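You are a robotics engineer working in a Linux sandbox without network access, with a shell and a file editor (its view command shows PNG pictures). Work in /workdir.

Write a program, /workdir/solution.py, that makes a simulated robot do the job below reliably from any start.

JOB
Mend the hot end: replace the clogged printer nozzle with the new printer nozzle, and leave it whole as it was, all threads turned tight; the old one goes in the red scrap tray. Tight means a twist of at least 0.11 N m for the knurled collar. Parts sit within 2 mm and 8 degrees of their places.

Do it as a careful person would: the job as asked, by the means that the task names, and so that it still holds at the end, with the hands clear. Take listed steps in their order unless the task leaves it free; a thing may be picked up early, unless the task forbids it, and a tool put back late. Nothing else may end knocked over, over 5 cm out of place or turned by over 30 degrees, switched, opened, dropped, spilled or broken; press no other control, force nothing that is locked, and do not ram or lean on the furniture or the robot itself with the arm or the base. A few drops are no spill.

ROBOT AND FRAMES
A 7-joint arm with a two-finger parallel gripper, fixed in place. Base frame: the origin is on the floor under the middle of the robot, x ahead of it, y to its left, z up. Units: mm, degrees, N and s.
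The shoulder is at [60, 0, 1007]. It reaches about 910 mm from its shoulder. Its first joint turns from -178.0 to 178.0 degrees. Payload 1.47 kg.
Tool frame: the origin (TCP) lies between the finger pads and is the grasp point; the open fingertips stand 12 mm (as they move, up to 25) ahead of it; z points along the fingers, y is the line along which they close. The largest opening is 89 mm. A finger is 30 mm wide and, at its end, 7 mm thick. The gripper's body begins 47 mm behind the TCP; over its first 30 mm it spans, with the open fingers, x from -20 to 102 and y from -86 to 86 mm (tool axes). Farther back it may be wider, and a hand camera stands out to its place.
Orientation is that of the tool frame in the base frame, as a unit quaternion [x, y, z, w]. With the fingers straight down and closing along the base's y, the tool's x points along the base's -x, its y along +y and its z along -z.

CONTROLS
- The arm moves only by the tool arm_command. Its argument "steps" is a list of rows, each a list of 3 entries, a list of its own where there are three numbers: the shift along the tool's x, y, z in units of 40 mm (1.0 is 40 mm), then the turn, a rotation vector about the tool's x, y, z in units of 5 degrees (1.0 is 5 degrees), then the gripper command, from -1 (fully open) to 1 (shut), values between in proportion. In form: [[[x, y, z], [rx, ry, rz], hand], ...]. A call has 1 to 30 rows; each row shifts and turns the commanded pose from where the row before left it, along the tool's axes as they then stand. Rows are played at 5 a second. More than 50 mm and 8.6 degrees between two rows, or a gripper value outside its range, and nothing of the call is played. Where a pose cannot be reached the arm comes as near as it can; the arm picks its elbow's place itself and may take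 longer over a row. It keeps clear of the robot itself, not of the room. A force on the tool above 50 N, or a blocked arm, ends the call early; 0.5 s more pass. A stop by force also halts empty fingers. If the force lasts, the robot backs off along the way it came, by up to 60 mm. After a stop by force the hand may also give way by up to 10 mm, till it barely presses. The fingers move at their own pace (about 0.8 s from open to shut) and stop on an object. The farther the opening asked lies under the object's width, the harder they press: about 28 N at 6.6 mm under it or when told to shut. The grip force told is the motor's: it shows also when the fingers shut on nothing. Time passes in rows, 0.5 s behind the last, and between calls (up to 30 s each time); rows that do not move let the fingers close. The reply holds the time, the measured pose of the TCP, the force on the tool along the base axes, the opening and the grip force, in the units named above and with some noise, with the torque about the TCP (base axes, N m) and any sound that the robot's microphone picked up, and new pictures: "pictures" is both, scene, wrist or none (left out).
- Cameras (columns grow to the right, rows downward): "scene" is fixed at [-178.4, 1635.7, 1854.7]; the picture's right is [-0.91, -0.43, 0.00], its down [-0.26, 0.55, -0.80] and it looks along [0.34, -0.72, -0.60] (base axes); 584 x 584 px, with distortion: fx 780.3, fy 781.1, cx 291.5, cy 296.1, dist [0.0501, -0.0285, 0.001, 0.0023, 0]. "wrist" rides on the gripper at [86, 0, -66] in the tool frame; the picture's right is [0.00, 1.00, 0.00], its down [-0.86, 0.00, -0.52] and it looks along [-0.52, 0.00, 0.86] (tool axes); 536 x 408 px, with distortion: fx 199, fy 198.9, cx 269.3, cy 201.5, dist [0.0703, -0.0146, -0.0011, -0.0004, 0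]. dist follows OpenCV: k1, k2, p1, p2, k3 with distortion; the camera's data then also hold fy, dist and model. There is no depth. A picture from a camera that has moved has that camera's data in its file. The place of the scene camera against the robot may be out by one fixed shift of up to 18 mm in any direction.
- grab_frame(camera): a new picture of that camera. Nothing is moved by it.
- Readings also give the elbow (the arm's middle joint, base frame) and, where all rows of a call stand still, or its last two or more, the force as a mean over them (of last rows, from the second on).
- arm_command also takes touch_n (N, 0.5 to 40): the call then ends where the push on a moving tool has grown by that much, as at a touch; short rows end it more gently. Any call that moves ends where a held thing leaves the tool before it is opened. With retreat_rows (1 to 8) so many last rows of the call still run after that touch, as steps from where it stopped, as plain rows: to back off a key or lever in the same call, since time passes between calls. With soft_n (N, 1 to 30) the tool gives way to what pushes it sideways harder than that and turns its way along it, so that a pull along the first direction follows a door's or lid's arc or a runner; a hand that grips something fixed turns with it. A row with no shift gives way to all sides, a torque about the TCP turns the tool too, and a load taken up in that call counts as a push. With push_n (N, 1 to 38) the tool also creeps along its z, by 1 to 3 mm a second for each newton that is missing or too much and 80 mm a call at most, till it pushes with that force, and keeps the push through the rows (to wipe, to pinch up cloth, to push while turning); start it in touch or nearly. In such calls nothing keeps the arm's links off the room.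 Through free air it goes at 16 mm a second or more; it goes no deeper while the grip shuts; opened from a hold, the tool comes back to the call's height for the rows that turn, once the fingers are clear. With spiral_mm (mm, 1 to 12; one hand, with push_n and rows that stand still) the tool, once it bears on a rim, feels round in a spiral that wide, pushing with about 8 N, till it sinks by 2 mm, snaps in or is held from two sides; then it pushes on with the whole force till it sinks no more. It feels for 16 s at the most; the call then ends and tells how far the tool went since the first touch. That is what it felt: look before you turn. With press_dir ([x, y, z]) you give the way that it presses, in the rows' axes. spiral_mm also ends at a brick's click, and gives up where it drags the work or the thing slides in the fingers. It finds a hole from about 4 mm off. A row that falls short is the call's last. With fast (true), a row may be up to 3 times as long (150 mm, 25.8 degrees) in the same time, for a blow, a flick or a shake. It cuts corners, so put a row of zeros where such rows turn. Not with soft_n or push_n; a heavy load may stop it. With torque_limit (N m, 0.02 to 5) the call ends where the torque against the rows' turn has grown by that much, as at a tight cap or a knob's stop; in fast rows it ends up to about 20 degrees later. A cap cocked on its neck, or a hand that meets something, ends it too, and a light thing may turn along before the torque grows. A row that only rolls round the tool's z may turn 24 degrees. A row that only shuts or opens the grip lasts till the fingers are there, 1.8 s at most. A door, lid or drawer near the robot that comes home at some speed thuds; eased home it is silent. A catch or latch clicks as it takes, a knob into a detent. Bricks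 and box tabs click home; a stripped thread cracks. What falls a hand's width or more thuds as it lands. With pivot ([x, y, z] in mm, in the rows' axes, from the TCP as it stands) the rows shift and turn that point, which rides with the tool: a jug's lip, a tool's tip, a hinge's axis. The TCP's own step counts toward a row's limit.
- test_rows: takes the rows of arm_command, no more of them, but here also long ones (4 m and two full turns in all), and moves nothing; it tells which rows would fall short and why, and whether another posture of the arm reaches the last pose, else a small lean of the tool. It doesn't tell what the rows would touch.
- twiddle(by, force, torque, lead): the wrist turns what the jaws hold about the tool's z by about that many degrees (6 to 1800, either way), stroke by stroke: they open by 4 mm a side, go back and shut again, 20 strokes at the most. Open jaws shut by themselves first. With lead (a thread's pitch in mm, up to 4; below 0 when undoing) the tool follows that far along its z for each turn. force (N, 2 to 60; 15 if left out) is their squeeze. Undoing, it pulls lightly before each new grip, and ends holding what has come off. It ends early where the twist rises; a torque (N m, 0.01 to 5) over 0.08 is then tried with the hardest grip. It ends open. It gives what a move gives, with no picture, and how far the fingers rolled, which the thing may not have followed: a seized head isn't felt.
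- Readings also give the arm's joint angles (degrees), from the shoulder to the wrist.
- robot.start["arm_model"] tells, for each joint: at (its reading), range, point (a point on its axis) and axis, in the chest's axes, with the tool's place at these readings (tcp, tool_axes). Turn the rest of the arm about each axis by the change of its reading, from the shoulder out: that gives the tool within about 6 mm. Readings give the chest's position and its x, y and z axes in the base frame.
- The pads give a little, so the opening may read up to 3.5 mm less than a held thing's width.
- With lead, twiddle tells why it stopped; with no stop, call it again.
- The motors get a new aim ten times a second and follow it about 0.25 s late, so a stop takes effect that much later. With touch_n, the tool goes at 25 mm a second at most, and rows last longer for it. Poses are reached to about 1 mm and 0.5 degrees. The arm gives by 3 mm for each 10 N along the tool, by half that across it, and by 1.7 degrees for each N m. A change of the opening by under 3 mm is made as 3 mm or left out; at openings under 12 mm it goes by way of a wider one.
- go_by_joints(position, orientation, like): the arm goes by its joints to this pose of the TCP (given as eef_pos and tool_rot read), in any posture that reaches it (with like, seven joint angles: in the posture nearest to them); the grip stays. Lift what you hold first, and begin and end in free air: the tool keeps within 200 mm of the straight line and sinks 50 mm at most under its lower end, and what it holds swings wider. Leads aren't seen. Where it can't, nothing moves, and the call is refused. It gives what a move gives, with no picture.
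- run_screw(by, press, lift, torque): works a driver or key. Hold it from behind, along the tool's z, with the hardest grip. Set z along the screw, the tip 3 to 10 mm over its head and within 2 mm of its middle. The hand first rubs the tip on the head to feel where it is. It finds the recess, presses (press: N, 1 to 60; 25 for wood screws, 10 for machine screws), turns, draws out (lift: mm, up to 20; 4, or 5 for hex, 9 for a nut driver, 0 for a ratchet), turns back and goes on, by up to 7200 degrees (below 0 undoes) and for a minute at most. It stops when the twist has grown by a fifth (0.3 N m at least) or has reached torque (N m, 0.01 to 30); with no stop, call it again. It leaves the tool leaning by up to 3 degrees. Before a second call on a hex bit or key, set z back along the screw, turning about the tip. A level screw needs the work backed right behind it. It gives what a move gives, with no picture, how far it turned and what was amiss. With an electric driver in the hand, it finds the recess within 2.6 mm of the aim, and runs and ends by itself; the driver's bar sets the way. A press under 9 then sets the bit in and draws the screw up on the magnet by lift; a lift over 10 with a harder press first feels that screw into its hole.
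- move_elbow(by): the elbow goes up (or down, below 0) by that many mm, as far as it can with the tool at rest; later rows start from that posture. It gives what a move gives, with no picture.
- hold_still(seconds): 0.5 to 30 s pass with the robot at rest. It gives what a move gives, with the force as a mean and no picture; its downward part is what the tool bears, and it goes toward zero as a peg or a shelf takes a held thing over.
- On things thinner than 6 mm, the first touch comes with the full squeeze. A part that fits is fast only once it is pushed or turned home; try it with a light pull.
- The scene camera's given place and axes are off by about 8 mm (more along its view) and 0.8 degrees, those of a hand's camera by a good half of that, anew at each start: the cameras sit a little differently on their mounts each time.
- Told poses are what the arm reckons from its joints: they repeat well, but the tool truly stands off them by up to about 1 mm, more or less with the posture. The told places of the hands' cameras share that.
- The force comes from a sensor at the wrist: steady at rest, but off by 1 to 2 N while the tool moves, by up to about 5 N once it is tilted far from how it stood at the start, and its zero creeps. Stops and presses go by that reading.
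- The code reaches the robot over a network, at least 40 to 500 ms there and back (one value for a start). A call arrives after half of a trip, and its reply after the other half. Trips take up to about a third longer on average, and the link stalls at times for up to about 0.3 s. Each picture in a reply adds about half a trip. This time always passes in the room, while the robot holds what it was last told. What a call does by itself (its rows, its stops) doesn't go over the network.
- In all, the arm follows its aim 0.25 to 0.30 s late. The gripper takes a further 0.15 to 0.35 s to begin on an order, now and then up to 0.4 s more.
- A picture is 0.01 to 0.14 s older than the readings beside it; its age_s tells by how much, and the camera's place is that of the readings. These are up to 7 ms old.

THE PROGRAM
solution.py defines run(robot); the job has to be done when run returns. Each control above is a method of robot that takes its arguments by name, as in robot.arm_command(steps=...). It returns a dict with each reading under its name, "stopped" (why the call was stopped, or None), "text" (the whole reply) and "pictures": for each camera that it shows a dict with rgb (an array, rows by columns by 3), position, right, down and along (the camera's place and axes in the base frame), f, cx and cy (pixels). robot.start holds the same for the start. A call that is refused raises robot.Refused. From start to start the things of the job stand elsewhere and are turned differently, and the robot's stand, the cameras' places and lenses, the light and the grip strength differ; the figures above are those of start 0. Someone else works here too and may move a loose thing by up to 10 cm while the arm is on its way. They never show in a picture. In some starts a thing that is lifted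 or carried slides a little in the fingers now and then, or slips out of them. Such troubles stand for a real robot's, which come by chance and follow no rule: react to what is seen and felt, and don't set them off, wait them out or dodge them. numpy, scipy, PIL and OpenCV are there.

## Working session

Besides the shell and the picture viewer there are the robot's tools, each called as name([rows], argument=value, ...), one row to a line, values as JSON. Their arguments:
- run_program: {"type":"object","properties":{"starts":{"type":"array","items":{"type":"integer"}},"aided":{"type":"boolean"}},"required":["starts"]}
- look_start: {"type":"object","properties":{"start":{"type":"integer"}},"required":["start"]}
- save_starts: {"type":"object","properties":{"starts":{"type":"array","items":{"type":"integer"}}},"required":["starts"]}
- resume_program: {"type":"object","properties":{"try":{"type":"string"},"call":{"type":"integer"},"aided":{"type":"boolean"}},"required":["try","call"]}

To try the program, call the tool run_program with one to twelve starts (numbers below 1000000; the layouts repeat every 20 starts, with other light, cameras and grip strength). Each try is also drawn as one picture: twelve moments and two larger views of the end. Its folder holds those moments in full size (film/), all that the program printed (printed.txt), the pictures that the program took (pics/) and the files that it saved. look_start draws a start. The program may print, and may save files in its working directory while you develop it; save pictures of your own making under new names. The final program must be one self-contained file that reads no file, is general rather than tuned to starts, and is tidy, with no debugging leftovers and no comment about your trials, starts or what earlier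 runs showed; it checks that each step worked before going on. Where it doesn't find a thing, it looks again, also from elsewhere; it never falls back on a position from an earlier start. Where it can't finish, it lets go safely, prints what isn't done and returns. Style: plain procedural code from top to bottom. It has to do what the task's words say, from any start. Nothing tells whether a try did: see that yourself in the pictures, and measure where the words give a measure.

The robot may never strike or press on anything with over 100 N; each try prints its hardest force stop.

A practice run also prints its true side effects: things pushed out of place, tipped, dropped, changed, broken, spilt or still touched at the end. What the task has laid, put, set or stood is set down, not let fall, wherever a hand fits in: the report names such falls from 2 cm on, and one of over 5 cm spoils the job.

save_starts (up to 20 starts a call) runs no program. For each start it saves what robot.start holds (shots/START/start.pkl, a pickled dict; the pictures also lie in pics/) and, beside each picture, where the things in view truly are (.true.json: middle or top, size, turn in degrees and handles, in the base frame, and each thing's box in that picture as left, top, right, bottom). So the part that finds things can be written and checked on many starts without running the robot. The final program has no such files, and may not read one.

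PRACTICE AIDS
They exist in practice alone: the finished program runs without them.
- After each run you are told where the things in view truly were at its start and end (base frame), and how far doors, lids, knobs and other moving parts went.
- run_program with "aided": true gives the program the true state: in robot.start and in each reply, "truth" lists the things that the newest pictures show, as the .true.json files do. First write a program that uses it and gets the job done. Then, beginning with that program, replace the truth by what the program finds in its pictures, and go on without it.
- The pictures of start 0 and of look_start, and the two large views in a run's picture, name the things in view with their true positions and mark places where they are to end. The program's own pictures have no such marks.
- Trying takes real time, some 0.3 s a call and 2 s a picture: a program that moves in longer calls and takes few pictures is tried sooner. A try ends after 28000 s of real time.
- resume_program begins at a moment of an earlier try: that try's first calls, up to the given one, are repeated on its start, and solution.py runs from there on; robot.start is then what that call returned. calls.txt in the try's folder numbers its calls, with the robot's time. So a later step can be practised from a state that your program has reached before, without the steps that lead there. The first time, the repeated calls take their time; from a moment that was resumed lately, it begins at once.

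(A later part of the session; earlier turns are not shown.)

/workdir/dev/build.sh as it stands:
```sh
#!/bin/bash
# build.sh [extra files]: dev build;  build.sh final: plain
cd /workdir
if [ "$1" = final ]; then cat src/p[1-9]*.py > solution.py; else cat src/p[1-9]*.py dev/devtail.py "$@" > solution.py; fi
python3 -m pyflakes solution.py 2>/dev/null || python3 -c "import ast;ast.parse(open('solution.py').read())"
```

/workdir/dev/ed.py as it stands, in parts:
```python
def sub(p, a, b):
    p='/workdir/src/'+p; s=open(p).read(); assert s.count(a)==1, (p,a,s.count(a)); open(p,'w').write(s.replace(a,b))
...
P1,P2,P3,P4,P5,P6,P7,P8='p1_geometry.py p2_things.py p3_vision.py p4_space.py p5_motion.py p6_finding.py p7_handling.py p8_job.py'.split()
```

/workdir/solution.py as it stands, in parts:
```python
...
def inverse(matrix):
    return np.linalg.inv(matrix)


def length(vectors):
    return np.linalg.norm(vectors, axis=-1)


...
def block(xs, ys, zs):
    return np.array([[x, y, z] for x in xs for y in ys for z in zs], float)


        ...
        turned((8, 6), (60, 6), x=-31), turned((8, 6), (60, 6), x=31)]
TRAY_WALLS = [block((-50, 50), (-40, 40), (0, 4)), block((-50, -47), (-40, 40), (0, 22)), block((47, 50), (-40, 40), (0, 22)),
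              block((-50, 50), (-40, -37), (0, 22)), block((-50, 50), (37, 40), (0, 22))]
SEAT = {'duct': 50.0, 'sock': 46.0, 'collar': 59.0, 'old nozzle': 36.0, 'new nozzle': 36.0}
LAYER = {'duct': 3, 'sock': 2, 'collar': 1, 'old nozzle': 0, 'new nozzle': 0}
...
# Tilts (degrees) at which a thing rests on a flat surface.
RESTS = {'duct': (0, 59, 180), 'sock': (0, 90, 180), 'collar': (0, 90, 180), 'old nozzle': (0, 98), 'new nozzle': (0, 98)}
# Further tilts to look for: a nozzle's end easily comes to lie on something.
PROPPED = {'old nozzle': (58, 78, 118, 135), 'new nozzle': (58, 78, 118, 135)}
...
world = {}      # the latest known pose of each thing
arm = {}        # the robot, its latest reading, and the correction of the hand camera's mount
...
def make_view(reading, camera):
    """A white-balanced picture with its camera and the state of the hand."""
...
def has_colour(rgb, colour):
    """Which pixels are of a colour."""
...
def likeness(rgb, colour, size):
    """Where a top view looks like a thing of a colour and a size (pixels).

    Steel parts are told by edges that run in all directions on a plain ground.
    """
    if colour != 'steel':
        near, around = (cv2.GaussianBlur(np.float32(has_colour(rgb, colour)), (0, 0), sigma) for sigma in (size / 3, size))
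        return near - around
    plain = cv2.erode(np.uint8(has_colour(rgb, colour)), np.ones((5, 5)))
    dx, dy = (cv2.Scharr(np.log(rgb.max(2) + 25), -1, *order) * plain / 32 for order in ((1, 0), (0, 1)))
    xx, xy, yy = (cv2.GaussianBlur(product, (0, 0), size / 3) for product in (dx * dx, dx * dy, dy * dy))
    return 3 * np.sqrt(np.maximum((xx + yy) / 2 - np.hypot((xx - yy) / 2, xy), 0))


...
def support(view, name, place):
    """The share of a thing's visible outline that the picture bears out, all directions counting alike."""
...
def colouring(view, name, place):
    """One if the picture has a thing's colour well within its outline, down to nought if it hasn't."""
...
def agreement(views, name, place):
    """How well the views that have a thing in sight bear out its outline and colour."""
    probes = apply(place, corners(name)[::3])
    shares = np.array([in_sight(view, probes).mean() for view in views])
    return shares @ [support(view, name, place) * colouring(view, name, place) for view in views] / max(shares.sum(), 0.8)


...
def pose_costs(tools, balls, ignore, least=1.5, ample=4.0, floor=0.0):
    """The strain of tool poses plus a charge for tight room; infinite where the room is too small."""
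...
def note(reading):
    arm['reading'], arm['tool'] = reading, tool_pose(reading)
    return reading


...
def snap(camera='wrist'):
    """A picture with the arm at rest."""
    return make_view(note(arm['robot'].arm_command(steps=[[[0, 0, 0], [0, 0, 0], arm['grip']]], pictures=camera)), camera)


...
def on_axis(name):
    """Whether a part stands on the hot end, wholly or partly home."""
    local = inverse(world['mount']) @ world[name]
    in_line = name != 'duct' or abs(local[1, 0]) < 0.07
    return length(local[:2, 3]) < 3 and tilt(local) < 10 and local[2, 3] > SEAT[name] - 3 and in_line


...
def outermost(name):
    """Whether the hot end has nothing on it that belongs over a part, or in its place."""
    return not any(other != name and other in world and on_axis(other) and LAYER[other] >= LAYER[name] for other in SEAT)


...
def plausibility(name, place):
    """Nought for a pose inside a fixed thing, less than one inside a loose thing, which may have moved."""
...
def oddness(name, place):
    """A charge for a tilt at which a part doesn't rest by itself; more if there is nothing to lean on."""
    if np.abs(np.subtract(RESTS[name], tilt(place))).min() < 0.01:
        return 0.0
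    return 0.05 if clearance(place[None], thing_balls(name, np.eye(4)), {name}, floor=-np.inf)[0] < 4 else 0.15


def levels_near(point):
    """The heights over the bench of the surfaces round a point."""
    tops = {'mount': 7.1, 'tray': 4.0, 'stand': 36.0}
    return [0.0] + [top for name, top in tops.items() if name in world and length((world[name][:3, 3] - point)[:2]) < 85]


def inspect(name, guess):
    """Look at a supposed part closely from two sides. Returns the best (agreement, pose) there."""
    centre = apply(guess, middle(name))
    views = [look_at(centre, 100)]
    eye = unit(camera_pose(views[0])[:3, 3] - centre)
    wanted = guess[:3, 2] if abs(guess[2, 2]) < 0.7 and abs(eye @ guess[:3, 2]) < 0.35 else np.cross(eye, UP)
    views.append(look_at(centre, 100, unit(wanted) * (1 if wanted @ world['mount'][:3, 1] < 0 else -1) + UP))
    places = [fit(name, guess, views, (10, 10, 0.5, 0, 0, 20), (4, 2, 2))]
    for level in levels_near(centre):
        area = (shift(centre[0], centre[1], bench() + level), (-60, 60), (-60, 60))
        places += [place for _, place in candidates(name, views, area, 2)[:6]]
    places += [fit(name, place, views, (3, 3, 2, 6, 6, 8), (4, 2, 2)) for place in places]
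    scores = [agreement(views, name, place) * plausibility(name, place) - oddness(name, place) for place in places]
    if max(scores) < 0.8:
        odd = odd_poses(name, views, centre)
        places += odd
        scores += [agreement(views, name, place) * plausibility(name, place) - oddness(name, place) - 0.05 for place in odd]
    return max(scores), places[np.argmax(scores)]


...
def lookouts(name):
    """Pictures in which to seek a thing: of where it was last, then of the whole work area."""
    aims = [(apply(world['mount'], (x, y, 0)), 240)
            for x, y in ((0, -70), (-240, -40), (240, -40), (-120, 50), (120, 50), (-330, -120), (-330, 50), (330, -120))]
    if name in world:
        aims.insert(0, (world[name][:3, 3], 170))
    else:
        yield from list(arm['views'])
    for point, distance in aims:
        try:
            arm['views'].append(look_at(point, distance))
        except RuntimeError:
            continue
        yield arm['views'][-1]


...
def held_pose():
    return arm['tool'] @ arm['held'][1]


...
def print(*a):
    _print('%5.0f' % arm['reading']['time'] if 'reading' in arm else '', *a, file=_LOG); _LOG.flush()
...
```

```bash
cd /workdir && cat src/p7*.py src/p8*.py
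```

```text
# ---------------------------------------------------------------- handling parts

# Ways to hold a part: the turn about its axis from closing along its y, its width there, the opening to
# ask for, the stretch of its axis that the pads bear on, and how far past its middle the fingertips go.
HOLDS = {
    'duct': [(0, 48, 0, (27, 35), 11), (90, 77, 0, (0, 35), 6)],
    'sock': [(90, 36, 28, (0, 28), 2)],
    'collar': [(90, 28, 0, (0, 13), 3)],
    'old nozzle': [(90, 12, 0, (33, 46), 4), (90, 5, 0, (0, 29), 5)],
    'new nozzle': [(90, 12, 0, (33, 46), 4), (90, 5, 0, (0, 29), 5)],
}
# Tilts at which a fallen part, let go of on its edge, tips on to the next side towards upright.
TIPS = {'duct': (10, 90), 'sock': (25, 105), 'collar': (45, 102.5)}
# The height of a part's foot at which it is clear of the hot end.
CLEAR = {'duct': 95, 'sock': 95, 'collar': 95, 'old nozzle': 73, 'new nozzle': 73}
FLANGE = np.array([(0, y, z) for y in (-5.5, 0, 5.5) for z in (29.5, 33)])


def grasps(name, hold, starts, goals):
    """Tool poses, in a part's frame, that give a hold and that the arm may take at both ends, and their costs."""
    heading, width, _, (low, high), usual = hold
    tip = fingertip(width)
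    tools = np.array([shift(z=(low + high) / 2) @ pointing_down(heading, lean) @ shift(z=usual - tip)
                      for lean in range(-175, 181, 5)])
    tools = tools[np.isfinite(sum(strain(ends[:, None] @ tools).min(0) for ends in (starts, goals)))]
    step = 1 if 'nozzle' in name else 2
    offsets = np.array([shift(across, 0, deeper) for across in range(-14, 15, step) for deeper in range(-8, 9, step)])
    tools = tools[:, None] @ offsets
    local = apply(inverse(tools), np.vstack([np.linspace((0, 0, low), (0, 0, high), 15), FLANGE]))
    inside_pad = np.minimum(15 - np.abs(local[..., 0]), tip - local[..., 2])
    grip = np.clip(inside_pad[..., :15] / 3, 0, 1).mean(-1) * (high - low)
    usable = (grip >= 3.5) & (('nozzle' not in name) | (inside_pad[..., 15:].max(-1) < 0))
    costs = np.abs(offsets[:, :3, 3]) @ (0.1, 0, 0.15) + 0.8 * np.maximum(8 - grip, 0)
    return tools[usable], costs[usable]


def turns_of(name):
    """The turns about its axis that leave a part looking the same."""
    return np.array([turn(z=by) for by in range(0, 360, 180 if name == 'duct' else 15)])


def lying_at(name, spots, leans):
    """Poses in which a part rests on one of some spots at one of some tilts, at any heading."""
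    poses = []
    for lean in leans:
        rest = turn(x=lean) @ shift(*-middle(name))
        rest = raised(rest, -apply(rest, corners(name))[:, 2].min())
        poses += [spot @ turn(z=heading) @ rest @ turn(z=spin)
                  for spot in spots for heading in range(0, 360, 15) for spin in (0, 180)]
    return np.array(poses)


def alike(name):
    """The poses that look the same as a part's present one."""
    place = world[name]
    if name != 'duct':
        level = np.cross(UP, place[:3, 2]) if 10 < tilt(place) < 170 else world['mount'][:3, 0]
        place = place @ turn(z=bearing(level @ place[:3, :3]))
    return place @ turns_of(name)


def plan(name, starts, goals):
    """The best way to take a part at one of some poses so that it can go to one of some others, or None.

    It holds the grasp, what that costs at each start and in all, the best start, the width and the openings.
    """
    best, least = None, np.inf
    # The duct goes back the same way round, and held by its legs, so that it stays straight and finds its pins.
    duct_goes_on = name == 'duct' and on_hot_end(name, goals[0])
    for rank, hold in enumerate(HOLDS[name][1:] if duct_goes_on else HOLDS[name]):
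        _, width, shut, _, _ = hold
        tools, costs = grasps(name, hold, starts, goals)
        tips = np.array([(x, width / 2, fingertip(width), 0) for x in range(-15, 16, 10)])
        bounds = costs + rank
        for ends in (goals, starts):
            hopeful = bounds < least
            bounds[hopeful] += pose_costs(ends[:, None] @ tools[hopeful], tips, set(world) - {'mount'}, floor=-1.2).min(0)
        for index in np.argsort(bounds):
            for room, extra in ((6, 2.5), (11, 1), (22, 0)) if bounds[index] < least else ():
                opening = min(width + room, 89)
                balls = np.vstack([hand_balls(opening), hand_balls(width)])
                picks = pose_costs(starts @ tools[index], balls, {name}, floor=-1.2)
                cost = costs[index] + rank + picks.min()
                if cost < least:
                    puts = pose_costs(goals @ tools[index], balls, {name}, floor=-1.2)
                    picks += 2.0 * duct_goes_on * (starts[:, :3, 0] @ goals[np.argmin(puts), :3, 0] < 0)
                    cost = costs[index] + rank + picks.min() + puts.min()
                if cost == np.inf:
                    break
                if cost + extra < least:
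                    least = cost + extra
                    best = {'grasp': tools[index], 'costs': picks, 'from': starts[np.argmin(picks)],
                            'width': width, 'opening': opening, 'shut': shut, 'cost': least}
    return best


def plan_regrasp(name, goals):
    """The cheapest way to a fallen part's goals by way of a free spot: (whole cost, way there, poses there)."""
    now, spots = tilt(world[name]), free_spots(name, 5)
    options = [(np.inf, None, None)]
    for lean in [lean for lean in TIPS.get(name, ()) if lean < now - 35][-1:]:
        places = lying_at(name, spots[:3], (lean,))
        way = plan(name, alike(name), places)
        if way:
            options.append((way['cost'] + 1 + lean / 25, way, places))
    if len(options) == 1:
        places = lying_at(name, spots, (min(RESTS[name], key=lambda rest: abs(rest - now)),))
        onward = plan(name, places, goals) if now < 135 or 'nozzle' in name else None
        if onward:
            places = places[onward['costs'] < onward['costs'].min() + 1]
        way = plan(name, alike(name), places)
        if way:
            options.append((way['cost'] + 1 + (onward['cost'] if onward else 20), way, places))
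    return min(options, key=lambda option: option[0])


def height_over(name, tool, gap):
    """How far the hand has to rise for its fingertips to be well over a part."""
    tips = apply(tool, hand_balls(gap)[:, :3])[:, 2].min()
    return max(apply(world[name], corners(name))[:, 2].max() - tips, 0) + 15


def reach_round(name, way):
    """Put the open fingers round a part; a loose one is looked at from above and again between them."""
    world[name] = way['from']
    tool = world[name] @ way['grasp']
    rise = height_over(name, tool, way['opening'])
    travel(raised(tool, rise))
    set_gap(way['opening'])
    for least in (None,) if on_axis(name) else (0.5, 0.3):
        if least and not refit(name, snap(), least) and not hidden(name):
            raise RuntimeError(f'the {name} is not where it was')
        tool = world[name] @ way['grasp']
        if length((tool - arm['tool'])[:2, 3]) > 1.5:
            move(raised(tool, max(arm['tool'][2, 3] - tool[2, 3], 0)), step=5, within=1.5, touch_n=6)
        if length((tool - arm['tool'])[:3, 3]) > 1:
            move(tool, step=4, touch_n=4)
        if length((tool - arm['tool'])[:3, 3]) > 3:
            arm['failed'].append(tool)
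            raise RuntimeError(f'the fingers met something beside the {name}')


def note_grip(name, way):
    """Check that the fingers have closed on the part, and note how it sits between them."""
    in_hand = inverse(arm['tool']) @ world[name]
    in_hand[1, 3] -= apply(in_hand, middle(name))[1]
    arm['held'], arm['opening'] = (name, in_hand, way['width']), way['opening']
    if not holding() or arm['reading']['finger_gap'] > way['width'] + 3:
        arm['held'] = None
        arm['failed'].append(arm['tool'])
        set_gap(way['opening'])
        raise RuntimeError(f'the fingers did not close on the {name}')


def lift_off(name):
    """Draw the held part up off the hot end; the duct has to come out of its catch first."""
    for _ in range(12 if name == 'duct' and on_axis(name) else 0):
        drive([raised(arm['tool'], 2.5 + max(-force()[2], 0) * 0.3)])
        if 'pop' in arm['heard'] or arm['tool'][2, 3] > tool_for(seat(name))[2, 3] + 5:
            break
    foot = apply(held_pose(), corners(name))[:, 2].min()
    if not move(raised(arm['tool'], max(bench() + CLEAR[name] - foot, 5)), step=6, within=3):
        raise RuntimeError(f'the {name} does not come off')


def take(name, way):
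    """Close the fingers on a part, and draw it off the hot end if it is on it."""
    reach_round(name, way)
    set_gap(way['shut'])
    note_grip(name, way)
    if on_hot_end(name, world[name]):
        lift_off(name)


def held_pose():
    return arm['tool'] @ arm['held'][1]


def tool_for(goal):
    """The tool pose that brings the held part to a goal."""
    return goal @ inverse(arm['held'][1])


def easiest(goals):
    """The one of some poses of the held part that suits the hand best."""
    name, _, width = arm['held']
    costs = pose_costs(tool_for(goals), np.vstack([hand_balls(arm['opening']), hand_balls(width)]), {name}, least=-1)
    if not np.isfinite(costs.min()):
        raise RuntimeError(f'the {name} can not be put there as it is held')
    return goals[np.argmin(costs)]


def see_in_hand():
    """Look whether the part has slid in the fingers, and note how it sits now. Returns the picture."""
    name, in_hand, width = arm['held']
    view = snap()
    check_hold()
    place = fit(name, held_pose(), [view], (1.5, 0.2, 1.5, 0.5, 3, 5), (8, 4, 2, 2), axes=view['tool'])
    slid = length(apply(place, corners(name)) - apply(held_pose(), corners(name))).max()
    if slid > (5 if 'nozzle' in name else 1.7) and support(view, name, place) > max(0.55, support(view, name, held_pose()) + 0.1):
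        arm['held'] = (name, inverse(view['tool']) @ place, width)
    return view


def let_go():
    """Open the fingers and draw them up off the part."""
    name = arm['held'][0]
    world[name], arm['held'] = held_pose(), None
    set_gap(arm['opening'])
    move(raised(arm['tool'], height_over(name, arm['tool'], arm['opening'])), step=10, within=3)


def hover(goal, height):
    """Carry the held part to over a goal and look at it there. Returns the picture."""
    travel(raised(tool_for(goal), height))
    return see_in_hand()


def set_down(goal):
    """Lower the held part, from over a resting pose, until it touches, and let go of it."""
    name = arm['held'][0]
    if not move(raised(tool_for(goal), 8), within=1.5, touch_n=6) or lower(tool_for(goal)[2, 3], 2.5, 8) > 5:
        arm['failed'].append(arm['tool'])
        raise RuntimeError(f'something is in the way of the {name}')
    let_go()
    world[name] = goal


def put_down(goals):
    goal = easiest(goals)
    hover(goal, 15)
    set_down(goal)


def fetch(name, goals):
    """Take a part so that it can go to one of some poses; a fallen one may be turned on the bench first."""
    for _ in range(5):
        way = plan(name, alike(name), goals)
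        direct = way['cost'] if way else np.inf
        cost, first, places = plan_regrasp(name, goals) if direct > 4 else (np.inf, None, None)
        if way and direct <= cost:
            return take(name, way)
        if not first:
            break
        take(name, first)
        put_down(places)
        locate(name)
    raise RuntimeError(f'the {name} can not be taken as it lies')


# ---------------------------------------------------------------- the job

# How far a part stands over its seat before it is turned or pressed home.
PROUD = {'duct': 1.0, 'sock': 0.0, 'collar': 3.0, 'new nozzle': 2.0}
SPIRAL = {'duct': 3, 'sock': 3, 'collar': 3, 'new nozzle': 2}       # how widely a part feels for its seat
LAID = (65, 98)     # tilts at which a nozzle, let go of on the tray's floor, comes to lie
TWIST = 0.18        # N m, well over the 0.11 that counts as tight


def over_seat(name):
    return world[name][2, 3] - seat(name)[2, 3]


def twist_collar(by, **options):
    """Turn the collar until the hand stops by itself. Returns why it stopped."""
    way = {'from': raised(seat('collar'), over_seat('collar')), 'opening': 42, 'width': 28,
           'grasp': shift(z=28.7) @ pointing_down(arm['heading'] - bearing(world['mount'][:3, 0]))}
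    reach_round('collar', way)
    for _ in range(3):
        reading = note(arm['robot'].twiddle(by=by, lead=1.0 if by > 0 else -1.0, **options))
        if reading['stopped']:
            break
    arm['grip'] = 1.0 if reading['grasp_force'] > 5 else 1 - 2 * reading['finger_gap'] / 89
    if 'come off' in (reading['stopped'] or ''):
        world['collar'] = arm['tool'] @ inverse(way['grasp'])
        note_grip('collar', way)
    return reading['stopped'] or ''


def stands_free(name):
    room = clearance(world[name][None], thing_balls(name, np.eye(4)), {name}, floor=-np.inf)[0]
    return tilt(world[name]) < 10 and world[name][2, 3] < bench() + 3 and room > 15


def take_off(name):
    """Take a part off the hot end, or from where it fell, and stand it on the bench."""
    if stands_free(name):
        return
    if name == 'collar' and on_axis(name):
        if 'come off' not in twist_collar(-1440, force=30, torque=0.5):
            raise RuntimeError('the collar does not come off')
        lift_off(name)
    else:
        fetch(name, lying_at(name, free_spots(name), (0,)))
    put_down(lying_at(name, free_spots(name), (0,)))
    if not refit(name, snap(), 0.5):
        raise RuntimeError(f'the {name} is not where it was put')


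def scrap(name):
    """Lay a part in the middle of the tray, also if it has fallen into it, and see that it is there."""
    if not in_tray(name) or arm['dropped'] == name:
        arm['dropped'] = None
        fetch(name, lying_at(name, [tray_floor()], LAID))
        for _ in range(3):
            goal, before = easiest(lying_at(name, [tray_floor()], LAID)), world['tray']
            if not refit('tray', hover(goal, 30), 0.5):
                find_tray()
            if length((world['tray'] - before)[:3, 3]) < 8:
                break
        set_down(goal)
    find_tray()
    if not seen_in_tray(name):
        locate(name)
    if not in_tray(name):
        raise RuntimeError(f'the {name} is not in the tray')


def feel_for_seat(name, height):
    """Lower the held part till the TCP is at a height, feeling round where it meets a rim. Returns whether it got there."""
    start = arm['tool']
    for _ in range(2):
        if lower(height, 4) < 2.5:
            break
        note(arm['robot'].arm_command(steps=[[[0, 0, 0], [0, 0, 0], arm['grip']]] * 5, push_n=5, spiral_mm=SPIRAL[name],
                                      press_dir=(-UP @ arm['tool'][:3, :3]).tolist()))
        check_hold()
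        if arm['tool'][2, 3] < height + 2.5 or length((arm['tool'] - start)[:2, 3]) > 4.5:
            break
    return arm['tool'][2, 3] < height + 4 and length((arm['tool'] - start)[:2, 3]) < 4.5


def insert(name, goals):
    """Lower the held part onto its seat with a light push, and let go of it.

    Where it doesn't go on, it is also tried to either side, the way that it can slide in the fingers.
    """
    goal = easiest(goals)
    clear = CLEAR[name] - SEAT[name] - PROUD[name]
    for aside in (0, 0, 3.5, -3.5):
        hover(goal, clear)
        tool = shift(*unit(np.cross(UP, tool_for(goal)[:3, 1])) * aside) @ tool_for(goal)
        if length((raised(tool, clear) - arm['tool'])[:3, 3]) > 0.8:
            move(raised(tool, clear), within=0.8)
        if feel_for_seat(name, tool[2, 3]):
            return let_go()
        move(raised(arm['tool'], tool[2, 3] + clear - arm['tool'][2, 3]), step=6, within=3)
    raise RuntimeError(f'the {name} does not go on')


def put_on(name):
    """Put a part on the hot end, and see that it has gone down as far as it should."""
    if on_axis(name) and over_seat(name) < PROUD[name] + 1.5:
        return
    goals = raised(seat(name), PROUD[name]) @ turns_of(name)
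    fetch(name, goals)
    insert(name, goals)
    if not seen_on_axis(name) or over_seat(name) > PROUD[name] + 1.5:
        raise RuntimeError(f'the {name} does not sit in its place')


def screw_on(name):
    """Put the collar on and turn it tight; one that jams too high up comes off again."""
    put_on(name)
    reason = twist_collar(1440, force=20, torque=TWIST)
    if not seen_on_axis(name):
        raise RuntimeError('the collar is not on the hot end')
    if over_seat(name) > 1.5:
        take_off(name)
        raise RuntimeError('the collar did not run down its thread')
    if 'torque asked for' not in reason:
        raise RuntimeError('the collar is not tight')


def press_on(name):
    """Put the duct on and press it home with the fingertips, on both sides of the nozzle, until it snaps."""
    put_on(name)
    top = shift(*seat(name)[:3, 3]) @ shift(z=36.5 + fingertip(21)) @ pointing_down(arm['heading'])
    travel(raised(top, 20))
    set_gap(21)
    lower(top[2, 3], 3)
    calm = force()
    inward = unit((arm['shoulder'] - top[:3, 3]) * (1, 1, 0))
    for _ in range(30):
        push = force() - calm
        drive([shift(*(push * (1, 1, 0) / 8 + 0.3 * inward - 1.5 * UP)) @ arm['tool']])
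        snapped = 'snap' in arm['heard']
        astray = length((arm['tool'] - top)[:2, 3]) > 3 or arm['reading']['grasp_force'] > 5
        if snapped or astray or (force() - calm)[2] > 41:
            break
    move(raised(top, 20), within=3)
    set_gap(89)
    if not seen_on_axis(name) or over_seat(name) > (1.5 if snapped else 0.5):
        raise RuntimeError('the duct has not snapped home')


STEPS = [
    ('find the hot end', find_hot_end, None),
    ('find the tray and the new nozzle', survey, None),
    ('take off the duct', take_off, 'duct'),
    ('take off the sock', take_off, 'sock'),
    ('unscrew the collar', take_off, 'collar'),
    ('put the clogged nozzle in the tray', scrap, 'old nozzle'),
    ('put in the new nozzle', put_on, 'new nozzle'),
    ('screw the collar tight', screw_on, 'collar'),
    ('put on the sock', put_on, 'sock'),
    ('press on the duct', press_on, 'duct'),
    ('see that the clogged nozzle is still in the tray', scrap, 'old nozzle'),
]


def free_hand():
    """Set down whatever is held, open the fingers and lift the hand clear."""
    try:
        if arm['held']:
            name = arm['held'][0]
            put_down(lying_at(name, free_spots(name, 3), RESTS[name] + TIPS.get(name, ())))
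    except (RuntimeError, arm['robot'].Refused):
        if arm['held']:
            lower(bench(), 3)
            let_go()
    if 'mount' in world:
        set_gap(min(arm['reading']['finger_gap'] + 6, 89))
        drive(line(arm['tool'], raised(arm['tool'], max(bench() + 135 - arm['tool'][2, 3], 0)), 10))


def carry_out(text, step, name):
    """Try a step a few times, taking stock anew after each failure. Returns whether it worked."""
    arm['failed'] = []
    for attempt in range(12):
        try:
            if attempt:
                free_hand()
            if name and (attempt or name not in world):
                take_stock(name)
            step(*[name] if name else [])
            return True
        except (RuntimeError, arm['robot'].Refused) as trouble:
            print(f'Trying to {text}: {trouble}.')
    return False


def run(robot):
    """Do the steps in turn, and leave the hand empty and clear."""
    note(robot.start)
    view = make_view(robot.start, 'wrist')
    arm.update(robot=robot, grip=-1.0, held=None, dropped=None, heading=0.0, views=[], mount=inverse(view['tool']) @ view['told'],
               shoulder=np.array(robot.start['chest position']) + robot.start['arm_model']['point'][1])
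    for number, (text, step, name) in enumerate(STEPS):
        if not carry_out(text, step, name):
            print('Not done: ' + '; '.join(text for text, _, _ in STEPS[number:]) + '.')
            break
    else:
        print('The hot end is mended.')
    try:
        free_hand()
    except (RuntimeError, robot.Refused) as trouble:
        print(f'The hand may not be clear: {trouble}.')
```

```bash
cd /workdir && cp -r src src_before_final && awk 'length > 120 {print FILENAME": "FNR": "length}' src/p*.py && cat dev/ed.py && cat dev/sum.sh
```

```text
src/p2_things.py: 24: 126
src/p2_things.py: 48: 122
src/p3_vision.py: 91: 123
src/p3_vision.py: 270: 122
src/p5_motion.py: 165: 122
src/p6_finding.py: 109: 121
src/p6_finding.py: 147: 121
src/p6_finding.py: 166: 124
src/p6_finding.py: 195: 122
src/p7_handling.py: 77: 122
src/p7_handling.py: 200: 130
src/p8_job.py: 70: 124
src/p8_job.py: 197: 130
def sub(p, a, b):
    p='/workdir/src/'+p; s=open(p).read(); assert s.count(a)==1, (p,a,s.count(a)); open(p,'w').write(s.replace(a,b))
def between(p, a, b, new):
    p='/workdir/src/'+p; s=open(p).read(); i=s.index(a); j=s.index(b,i) if b else len(s); open(p,'w').write(s[:i]+new+s[j:])
P1,P2,P3,P4,P5,P6,P7,P8='p1_geometry.py p2_things.py p3_vision.py p4_space.py p5_motion.py p6_finding.py p7_handling.py p8_job.py'.split()
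#!/bin/bash
for r in /workdir/runs/$1_*; do echo "$(basename $r): $(grep -h -e Trying -e 'Not done' -e mended -e Error -e 'may not' $r/log.txt | grep -v ' call ' | sed 's/Trying to [^:]*: the//; s/The hot end is mended./OK/; s/ out of the fingers.//; s/  */ /g' | tr '\n' ';' | cut -c1-400)"; done
```

```bash
cd /workdir/dev && cat > e_.py <<'EOF'
from ed import *
sub(P2, """TRAY_WALLS = [block((-50, 50), (-40, 40), (0, 4)), block((-50, -47), (-40, 40), (0, 22)), block((47, 50), (-40, 40), (0, 22)),
              block((-50, 50), (-40, -37), (0, 22)), block((-50, 50), (37, 40), (0, 22))]""",
"""TRAY_WALLS = [block((-50, 50), (-40, 40), (0, 4)),
              block((-50, -47), (-40, 40), (0, 22)), block((47, 50), (-40, 40), (0, 22)),
              block((-50, 50), (-40, -37), (0, 22)), block((-50, 50), (37, 40), (0, 22))]""")
sub(P2, """RESTS = {'duct': (0, 59, 180), 'sock': (0, 90, 180), 'collar': (0, 90, 180), 'old nozzle': (0, 98), 'new nozzle': (0, 98)}""",
"""RESTS = {'duct': (0, 59, 180), 'sock': (0, 90, 180), 'collar': (0, 90, 180),
         'old nozzle': (0, 98), 'new nozzle': (0, 98)}""")
sub(P3, """    dx, dy = (cv2.Scharr(np.log(rgb.max(2) + 25), -1, *order) * plain / 32 for order in ((1, 0), (0, 1)))""",
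"""    dx, dy = (cv2.Scharr(np.log(rgb.max(2) + 25), -1, *order) * plain / 32 for order in ((1, 0), (0, 1)))""")
sub(P3, """        near, around = (cv2.GaussianBlur(np.float32(has_colour(rgb, colour)), (0, 0), sigma) for sigma in (size / 3, size))
        return near - around""",
"""        mask = np.float32(has_colour(rgb, colour))
        return cv2.GaussianBlur(mask, (0, 0), size / 3) - cv2.GaussianBlur(mask, (0, 0), size)""")
sub(P3, """    return shares @ [support(view, name, place) * colouring(view, name, place) for view in views] / max(shares.sum(), 0.8)""",
"""    scores = [support(view, name, place) * colouring(view, name, place) for view in views]
    return shares @ scores / max(shares.sum(), 0.8)""")
sub(P5, """    return make_view(note(arm['robot'].arm_command(steps=[[[0, 0, 0], [0, 0, 0], arm['grip']]], pictures=camera)), camera)""",
"""    reading = note(arm['robot'].arm_command(steps=[[[0, 0, 0], [0, 0, 0], arm['grip']]], pictures=camera))
    return make_view(reading, camera)""")
sub(P6, """    return not any(other != name and other in world and on_axis(other) and LAYER[other] >= LAYER[name] for other in SEAT)""",
"""    others = [other for other in SEAT if other != name and other in world]
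    return not any(on_axis(other) and LAYER[other] >= LAYER[name] for other in others)""")
sub(P6, """    return [0.0] + [top for name, top in tops.items() if name in world and length((world[name][:3, 3] - point)[:2]) < 85]""",
"""    return [0.0] + [top for name, top in tops.items()
                    if name in world and length((world[name][:3, 3] - point)[:2]) < 85]""")
sub(P6, """        scores += [agreement(views, name, place) * plausibility(name, place) - oddness(name, place) - 0.05 for place in odd]""",
"""        scores += [agreement(views, name, place) * plausibility(name, place) - oddness(name, place) - 0.05
                   for place in odd]""")
sub(P6, """            for x, y in ((0, -70), (-240, -40), (240, -40), (-120, 50), (120, 50), (-330, -120), (-330, 50), (330, -120))]""",
"""            for x, y in ((0, -70), (-240, -40), (240, -40), (-120, 50), (120, 50),
                         (-330, -120), (-330, 50), (330, -120))]""")
sub(P7, """            bounds[hopeful] += pose_costs(ends[:, None] @ tools[hopeful], tips, set(world) - {'mount'}, floor=-1.2).min(0)""",
"""            hands = ends[:, None] @ tools[hopeful]
            bounds[hopeful] += pose_costs(hands, tips, set(world) - {'mount'}, floor=-1.2).min(0)""")
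sub(P7, """    if slid > (5 if 'nozzle' in name else 1.7) and support(view, name, place) > max(0.55, support(view, name, held_pose()) + 0.1):""",
"""    better = support(view, name, place) > max(0.55, support(view, name, held_pose()) + 0.1)
    if better and slid > (5 if 'nozzle' in name else 1.7):""")
sub(P8, '''    """Lower the held part till the TCP is at a height, feeling round where it meets a rim. Returns whether it got there."""''',
'''    """Lower the held part till the TCP is at a height, feeling round on a rim. Returns whether it got there."""''')
sub(P8, """    arm.update(robot=robot, grip=-1.0, held=None, dropped=None, heading=0.0, views=[], mount=inverse(view['tool']) @ view['told'],
               shoulder=""", """    arm.update(robot=robot, grip=-1.0, held=None, dropped=None, heading=0.0, views=[],
               mount=inverse(view['tool']) @ view['told'],
               shoulder=""")
sub(P8, """        except (RuntimeError, arm['robot'].Refused) as trouble:
            print(f'Trying to""", """        except (RuntimeError, ValueError, arm['robot'].Refused) as trouble:
            print(f'Trying to""")
sub(P8, """    except (RuntimeError, robot.Refused) as trouble:""", """    except (RuntimeError, ValueError, robot.Refused) as trouble:""")
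sub(P8, """    except (RuntimeError, arm['robot'].Refused):
        if arm['held']:""", """    except (RuntimeError, ValueError, arm['robot'].Refused):
        if arm['held']:""")
EOF
python3 e_.py && cd .. && dev/build.sh final && awk 'length > 120 {print FILENAME": "FNR": "length}' solution.py; wc solution.py; diff -r src src_before_final | head -120; grep -n -i -e 'open(' -e 'start [0-9]' -e 'trial' -e 'truth' -e 'debug' -e 'imwrite' -e 'pickle' solution.py; tail -5 solution.py
```

```text
 1501  8981 68575 solution.py
diff -r src/p2_things.py src_before_final/p2_things.py
24,25c24
< TRAY_WALLS = [block((-50, 50), (-40, 40), (0, 4)),
<               block((-50, -47), (-40, 40), (0, 22)), block((47, 50), (-40, 40), (0, 22)),
---
> TRAY_WALLS = [block((-50, 50), (-40, 40), (0, 4)), block((-50, -47), (-40, 40), (0, 22)), block((47, 50), (-40, 40), (0, 22)),
49,50c48
< RESTS = {'duct': (0, 59, 180), 'sock': (0, 90, 180), 'collar': (0, 90, 180),
<          'old nozzle': (0, 98), 'new nozzle': (0, 98)}
---
> RESTS = {'duct': (0, 59, 180), 'sock': (0, 90, 180), 'collar': (0, 90, 180), 'old nozzle': (0, 98), 'new nozzle': (0, 98)}
diff -r src/p3_vision.py src_before_final/p3_vision.py
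91,92c91,92
<         mask = np.float32(has_colour(rgb, colour))
<         return cv2.GaussianBlur(mask, (0, 0), size / 3) - cv2.GaussianBlur(mask, (0, 0), size)
---
>         near, around = (cv2.GaussianBlur(np.float32(has_colour(rgb, colour)), (0, 0), sigma) for sigma in (size / 3, size))
>         return near - around
270,271c270
<     scores = [support(view, name, place) * colouring(view, name, place) for view in views]
<     return shares @ scores / max(shares.sum(), 0.8)
---
>     return shares @ [support(view, name, place) * colouring(view, name, place) for view in views] / max(shares.sum(), 0.8)
diff -r src/p5_motion.py src_before_final/p5_motion.py
165,166c165
<     reading = note(arm['robot'].arm_command(steps=[[[0, 0, 0], [0, 0, 0], arm['grip']]], pictures=camera))
<     return make_view(reading, camera)
---
>     return make_view(note(arm['robot'].arm_command(steps=[[[0, 0, 0], [0, 0, 0], arm['grip']]], pictures=camera)), camera)
diff -r src/p6_finding.py src_before_final/p6_finding.py
109,110c109
<     others = [other for other in SEAT if other != name and other in world]
<     return not any(on_axis(other) and LAYER[other] >= LAYER[name] for other in others)
---
>     return not any(other != name and other in world and on_axis(other) and LAYER[other] >= LAYER[name] for other in SEAT)
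148,149c147
<     return [0.0] + [top for name, top in tops.items()
<                     if name in world and length((world[name][:3, 3] - point)[:2]) < 85]
---
>     return [0.0] + [top for name, top in tops.items() if name in world and length((world[name][:3, 3] - point)[:2]) < 85]
168,169c166
<         scores += [agreement(views, name, place) * plausibility(name, place) - oddness(name, place) - 0.05
<                    for place in odd]
---
>         scores += [agreement(views, name, place) * plausibility(name, place) - oddness(name, place) - 0.05 for place in odd]
198,199c195
<             for x, y in ((0, -70), (-240, -40), (240, -40), (-120, 50), (120, 50),
<                          (-330, -120), (-330, 50), (330, -120))]
---
>             for x, y in ((0, -70), (-240, -40), (240, -40), (-120, 50), (120, 50), (-330, -120), (-330, 50), (330, -120))]
diff -r src/p7_handling.py src_before_final/p7_handling.py
77,78c77
<             hands = ends[:, None] @ tools[hopeful]
<             bounds[hopeful] += pose_costs(hands, tips, set(world) - {'mount'}, floor=-1.2).min(0)
---
>             bounds[hopeful] += pose_costs(ends[:, None] @ tools[hopeful], tips, set(world) - {'mount'}, floor=-1.2).min(0)
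201,202c200
<     better = support(view, name, place) > max(0.55, support(view, name, held_pose()) + 0.1)
<     if better and slid > (5 if 'nozzle' in name else 1.7):
---
>     if slid > (5 if 'nozzle' in name else 1.7) and support(view, name, place) > max(0.55, support(view, name, held_pose()) + 0.1):
diff -r src/p8_job.py src_before_final/p8_job.py
70c70
<     """Lower the held part till the TCP is at a height, feeling round on a rim. Returns whether it got there."""
---
>     """Lower the held part till the TCP is at a height, feeling round where it meets a rim. Returns whether it got there."""
168c168
<     except (RuntimeError, ValueError, arm['robot'].Refused):
---
>     except (RuntimeError, arm['robot'].Refused):
188c188
<         except (RuntimeError, ValueError, arm['robot'].Refused) as trouble:
---
>         except (RuntimeError, arm['robot'].Refused) as trouble:
197,198c197
<     arm.update(robot=robot, grip=-1.0, held=None, dropped=None, heading=0.0, views=[],
<                mount=inverse(view['tool']) @ view['told'],
---
>     arm.update(robot=robot, grip=-1.0, held=None, dropped=None, heading=0.0, views=[], mount=inverse(view['tool']) @ view['told'],
208c207
<     except (RuntimeError, ValueError, robot.Refused) as trouble:
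---
>     except (RuntimeError, robot.Refused) as trouble:
        print('The hot end is mended.')
    try:
        free_hand()
    except (RuntimeError, ValueError, robot.Refused) as trouble:
        print(f'The hand may not be clear: {trouble}.')
```

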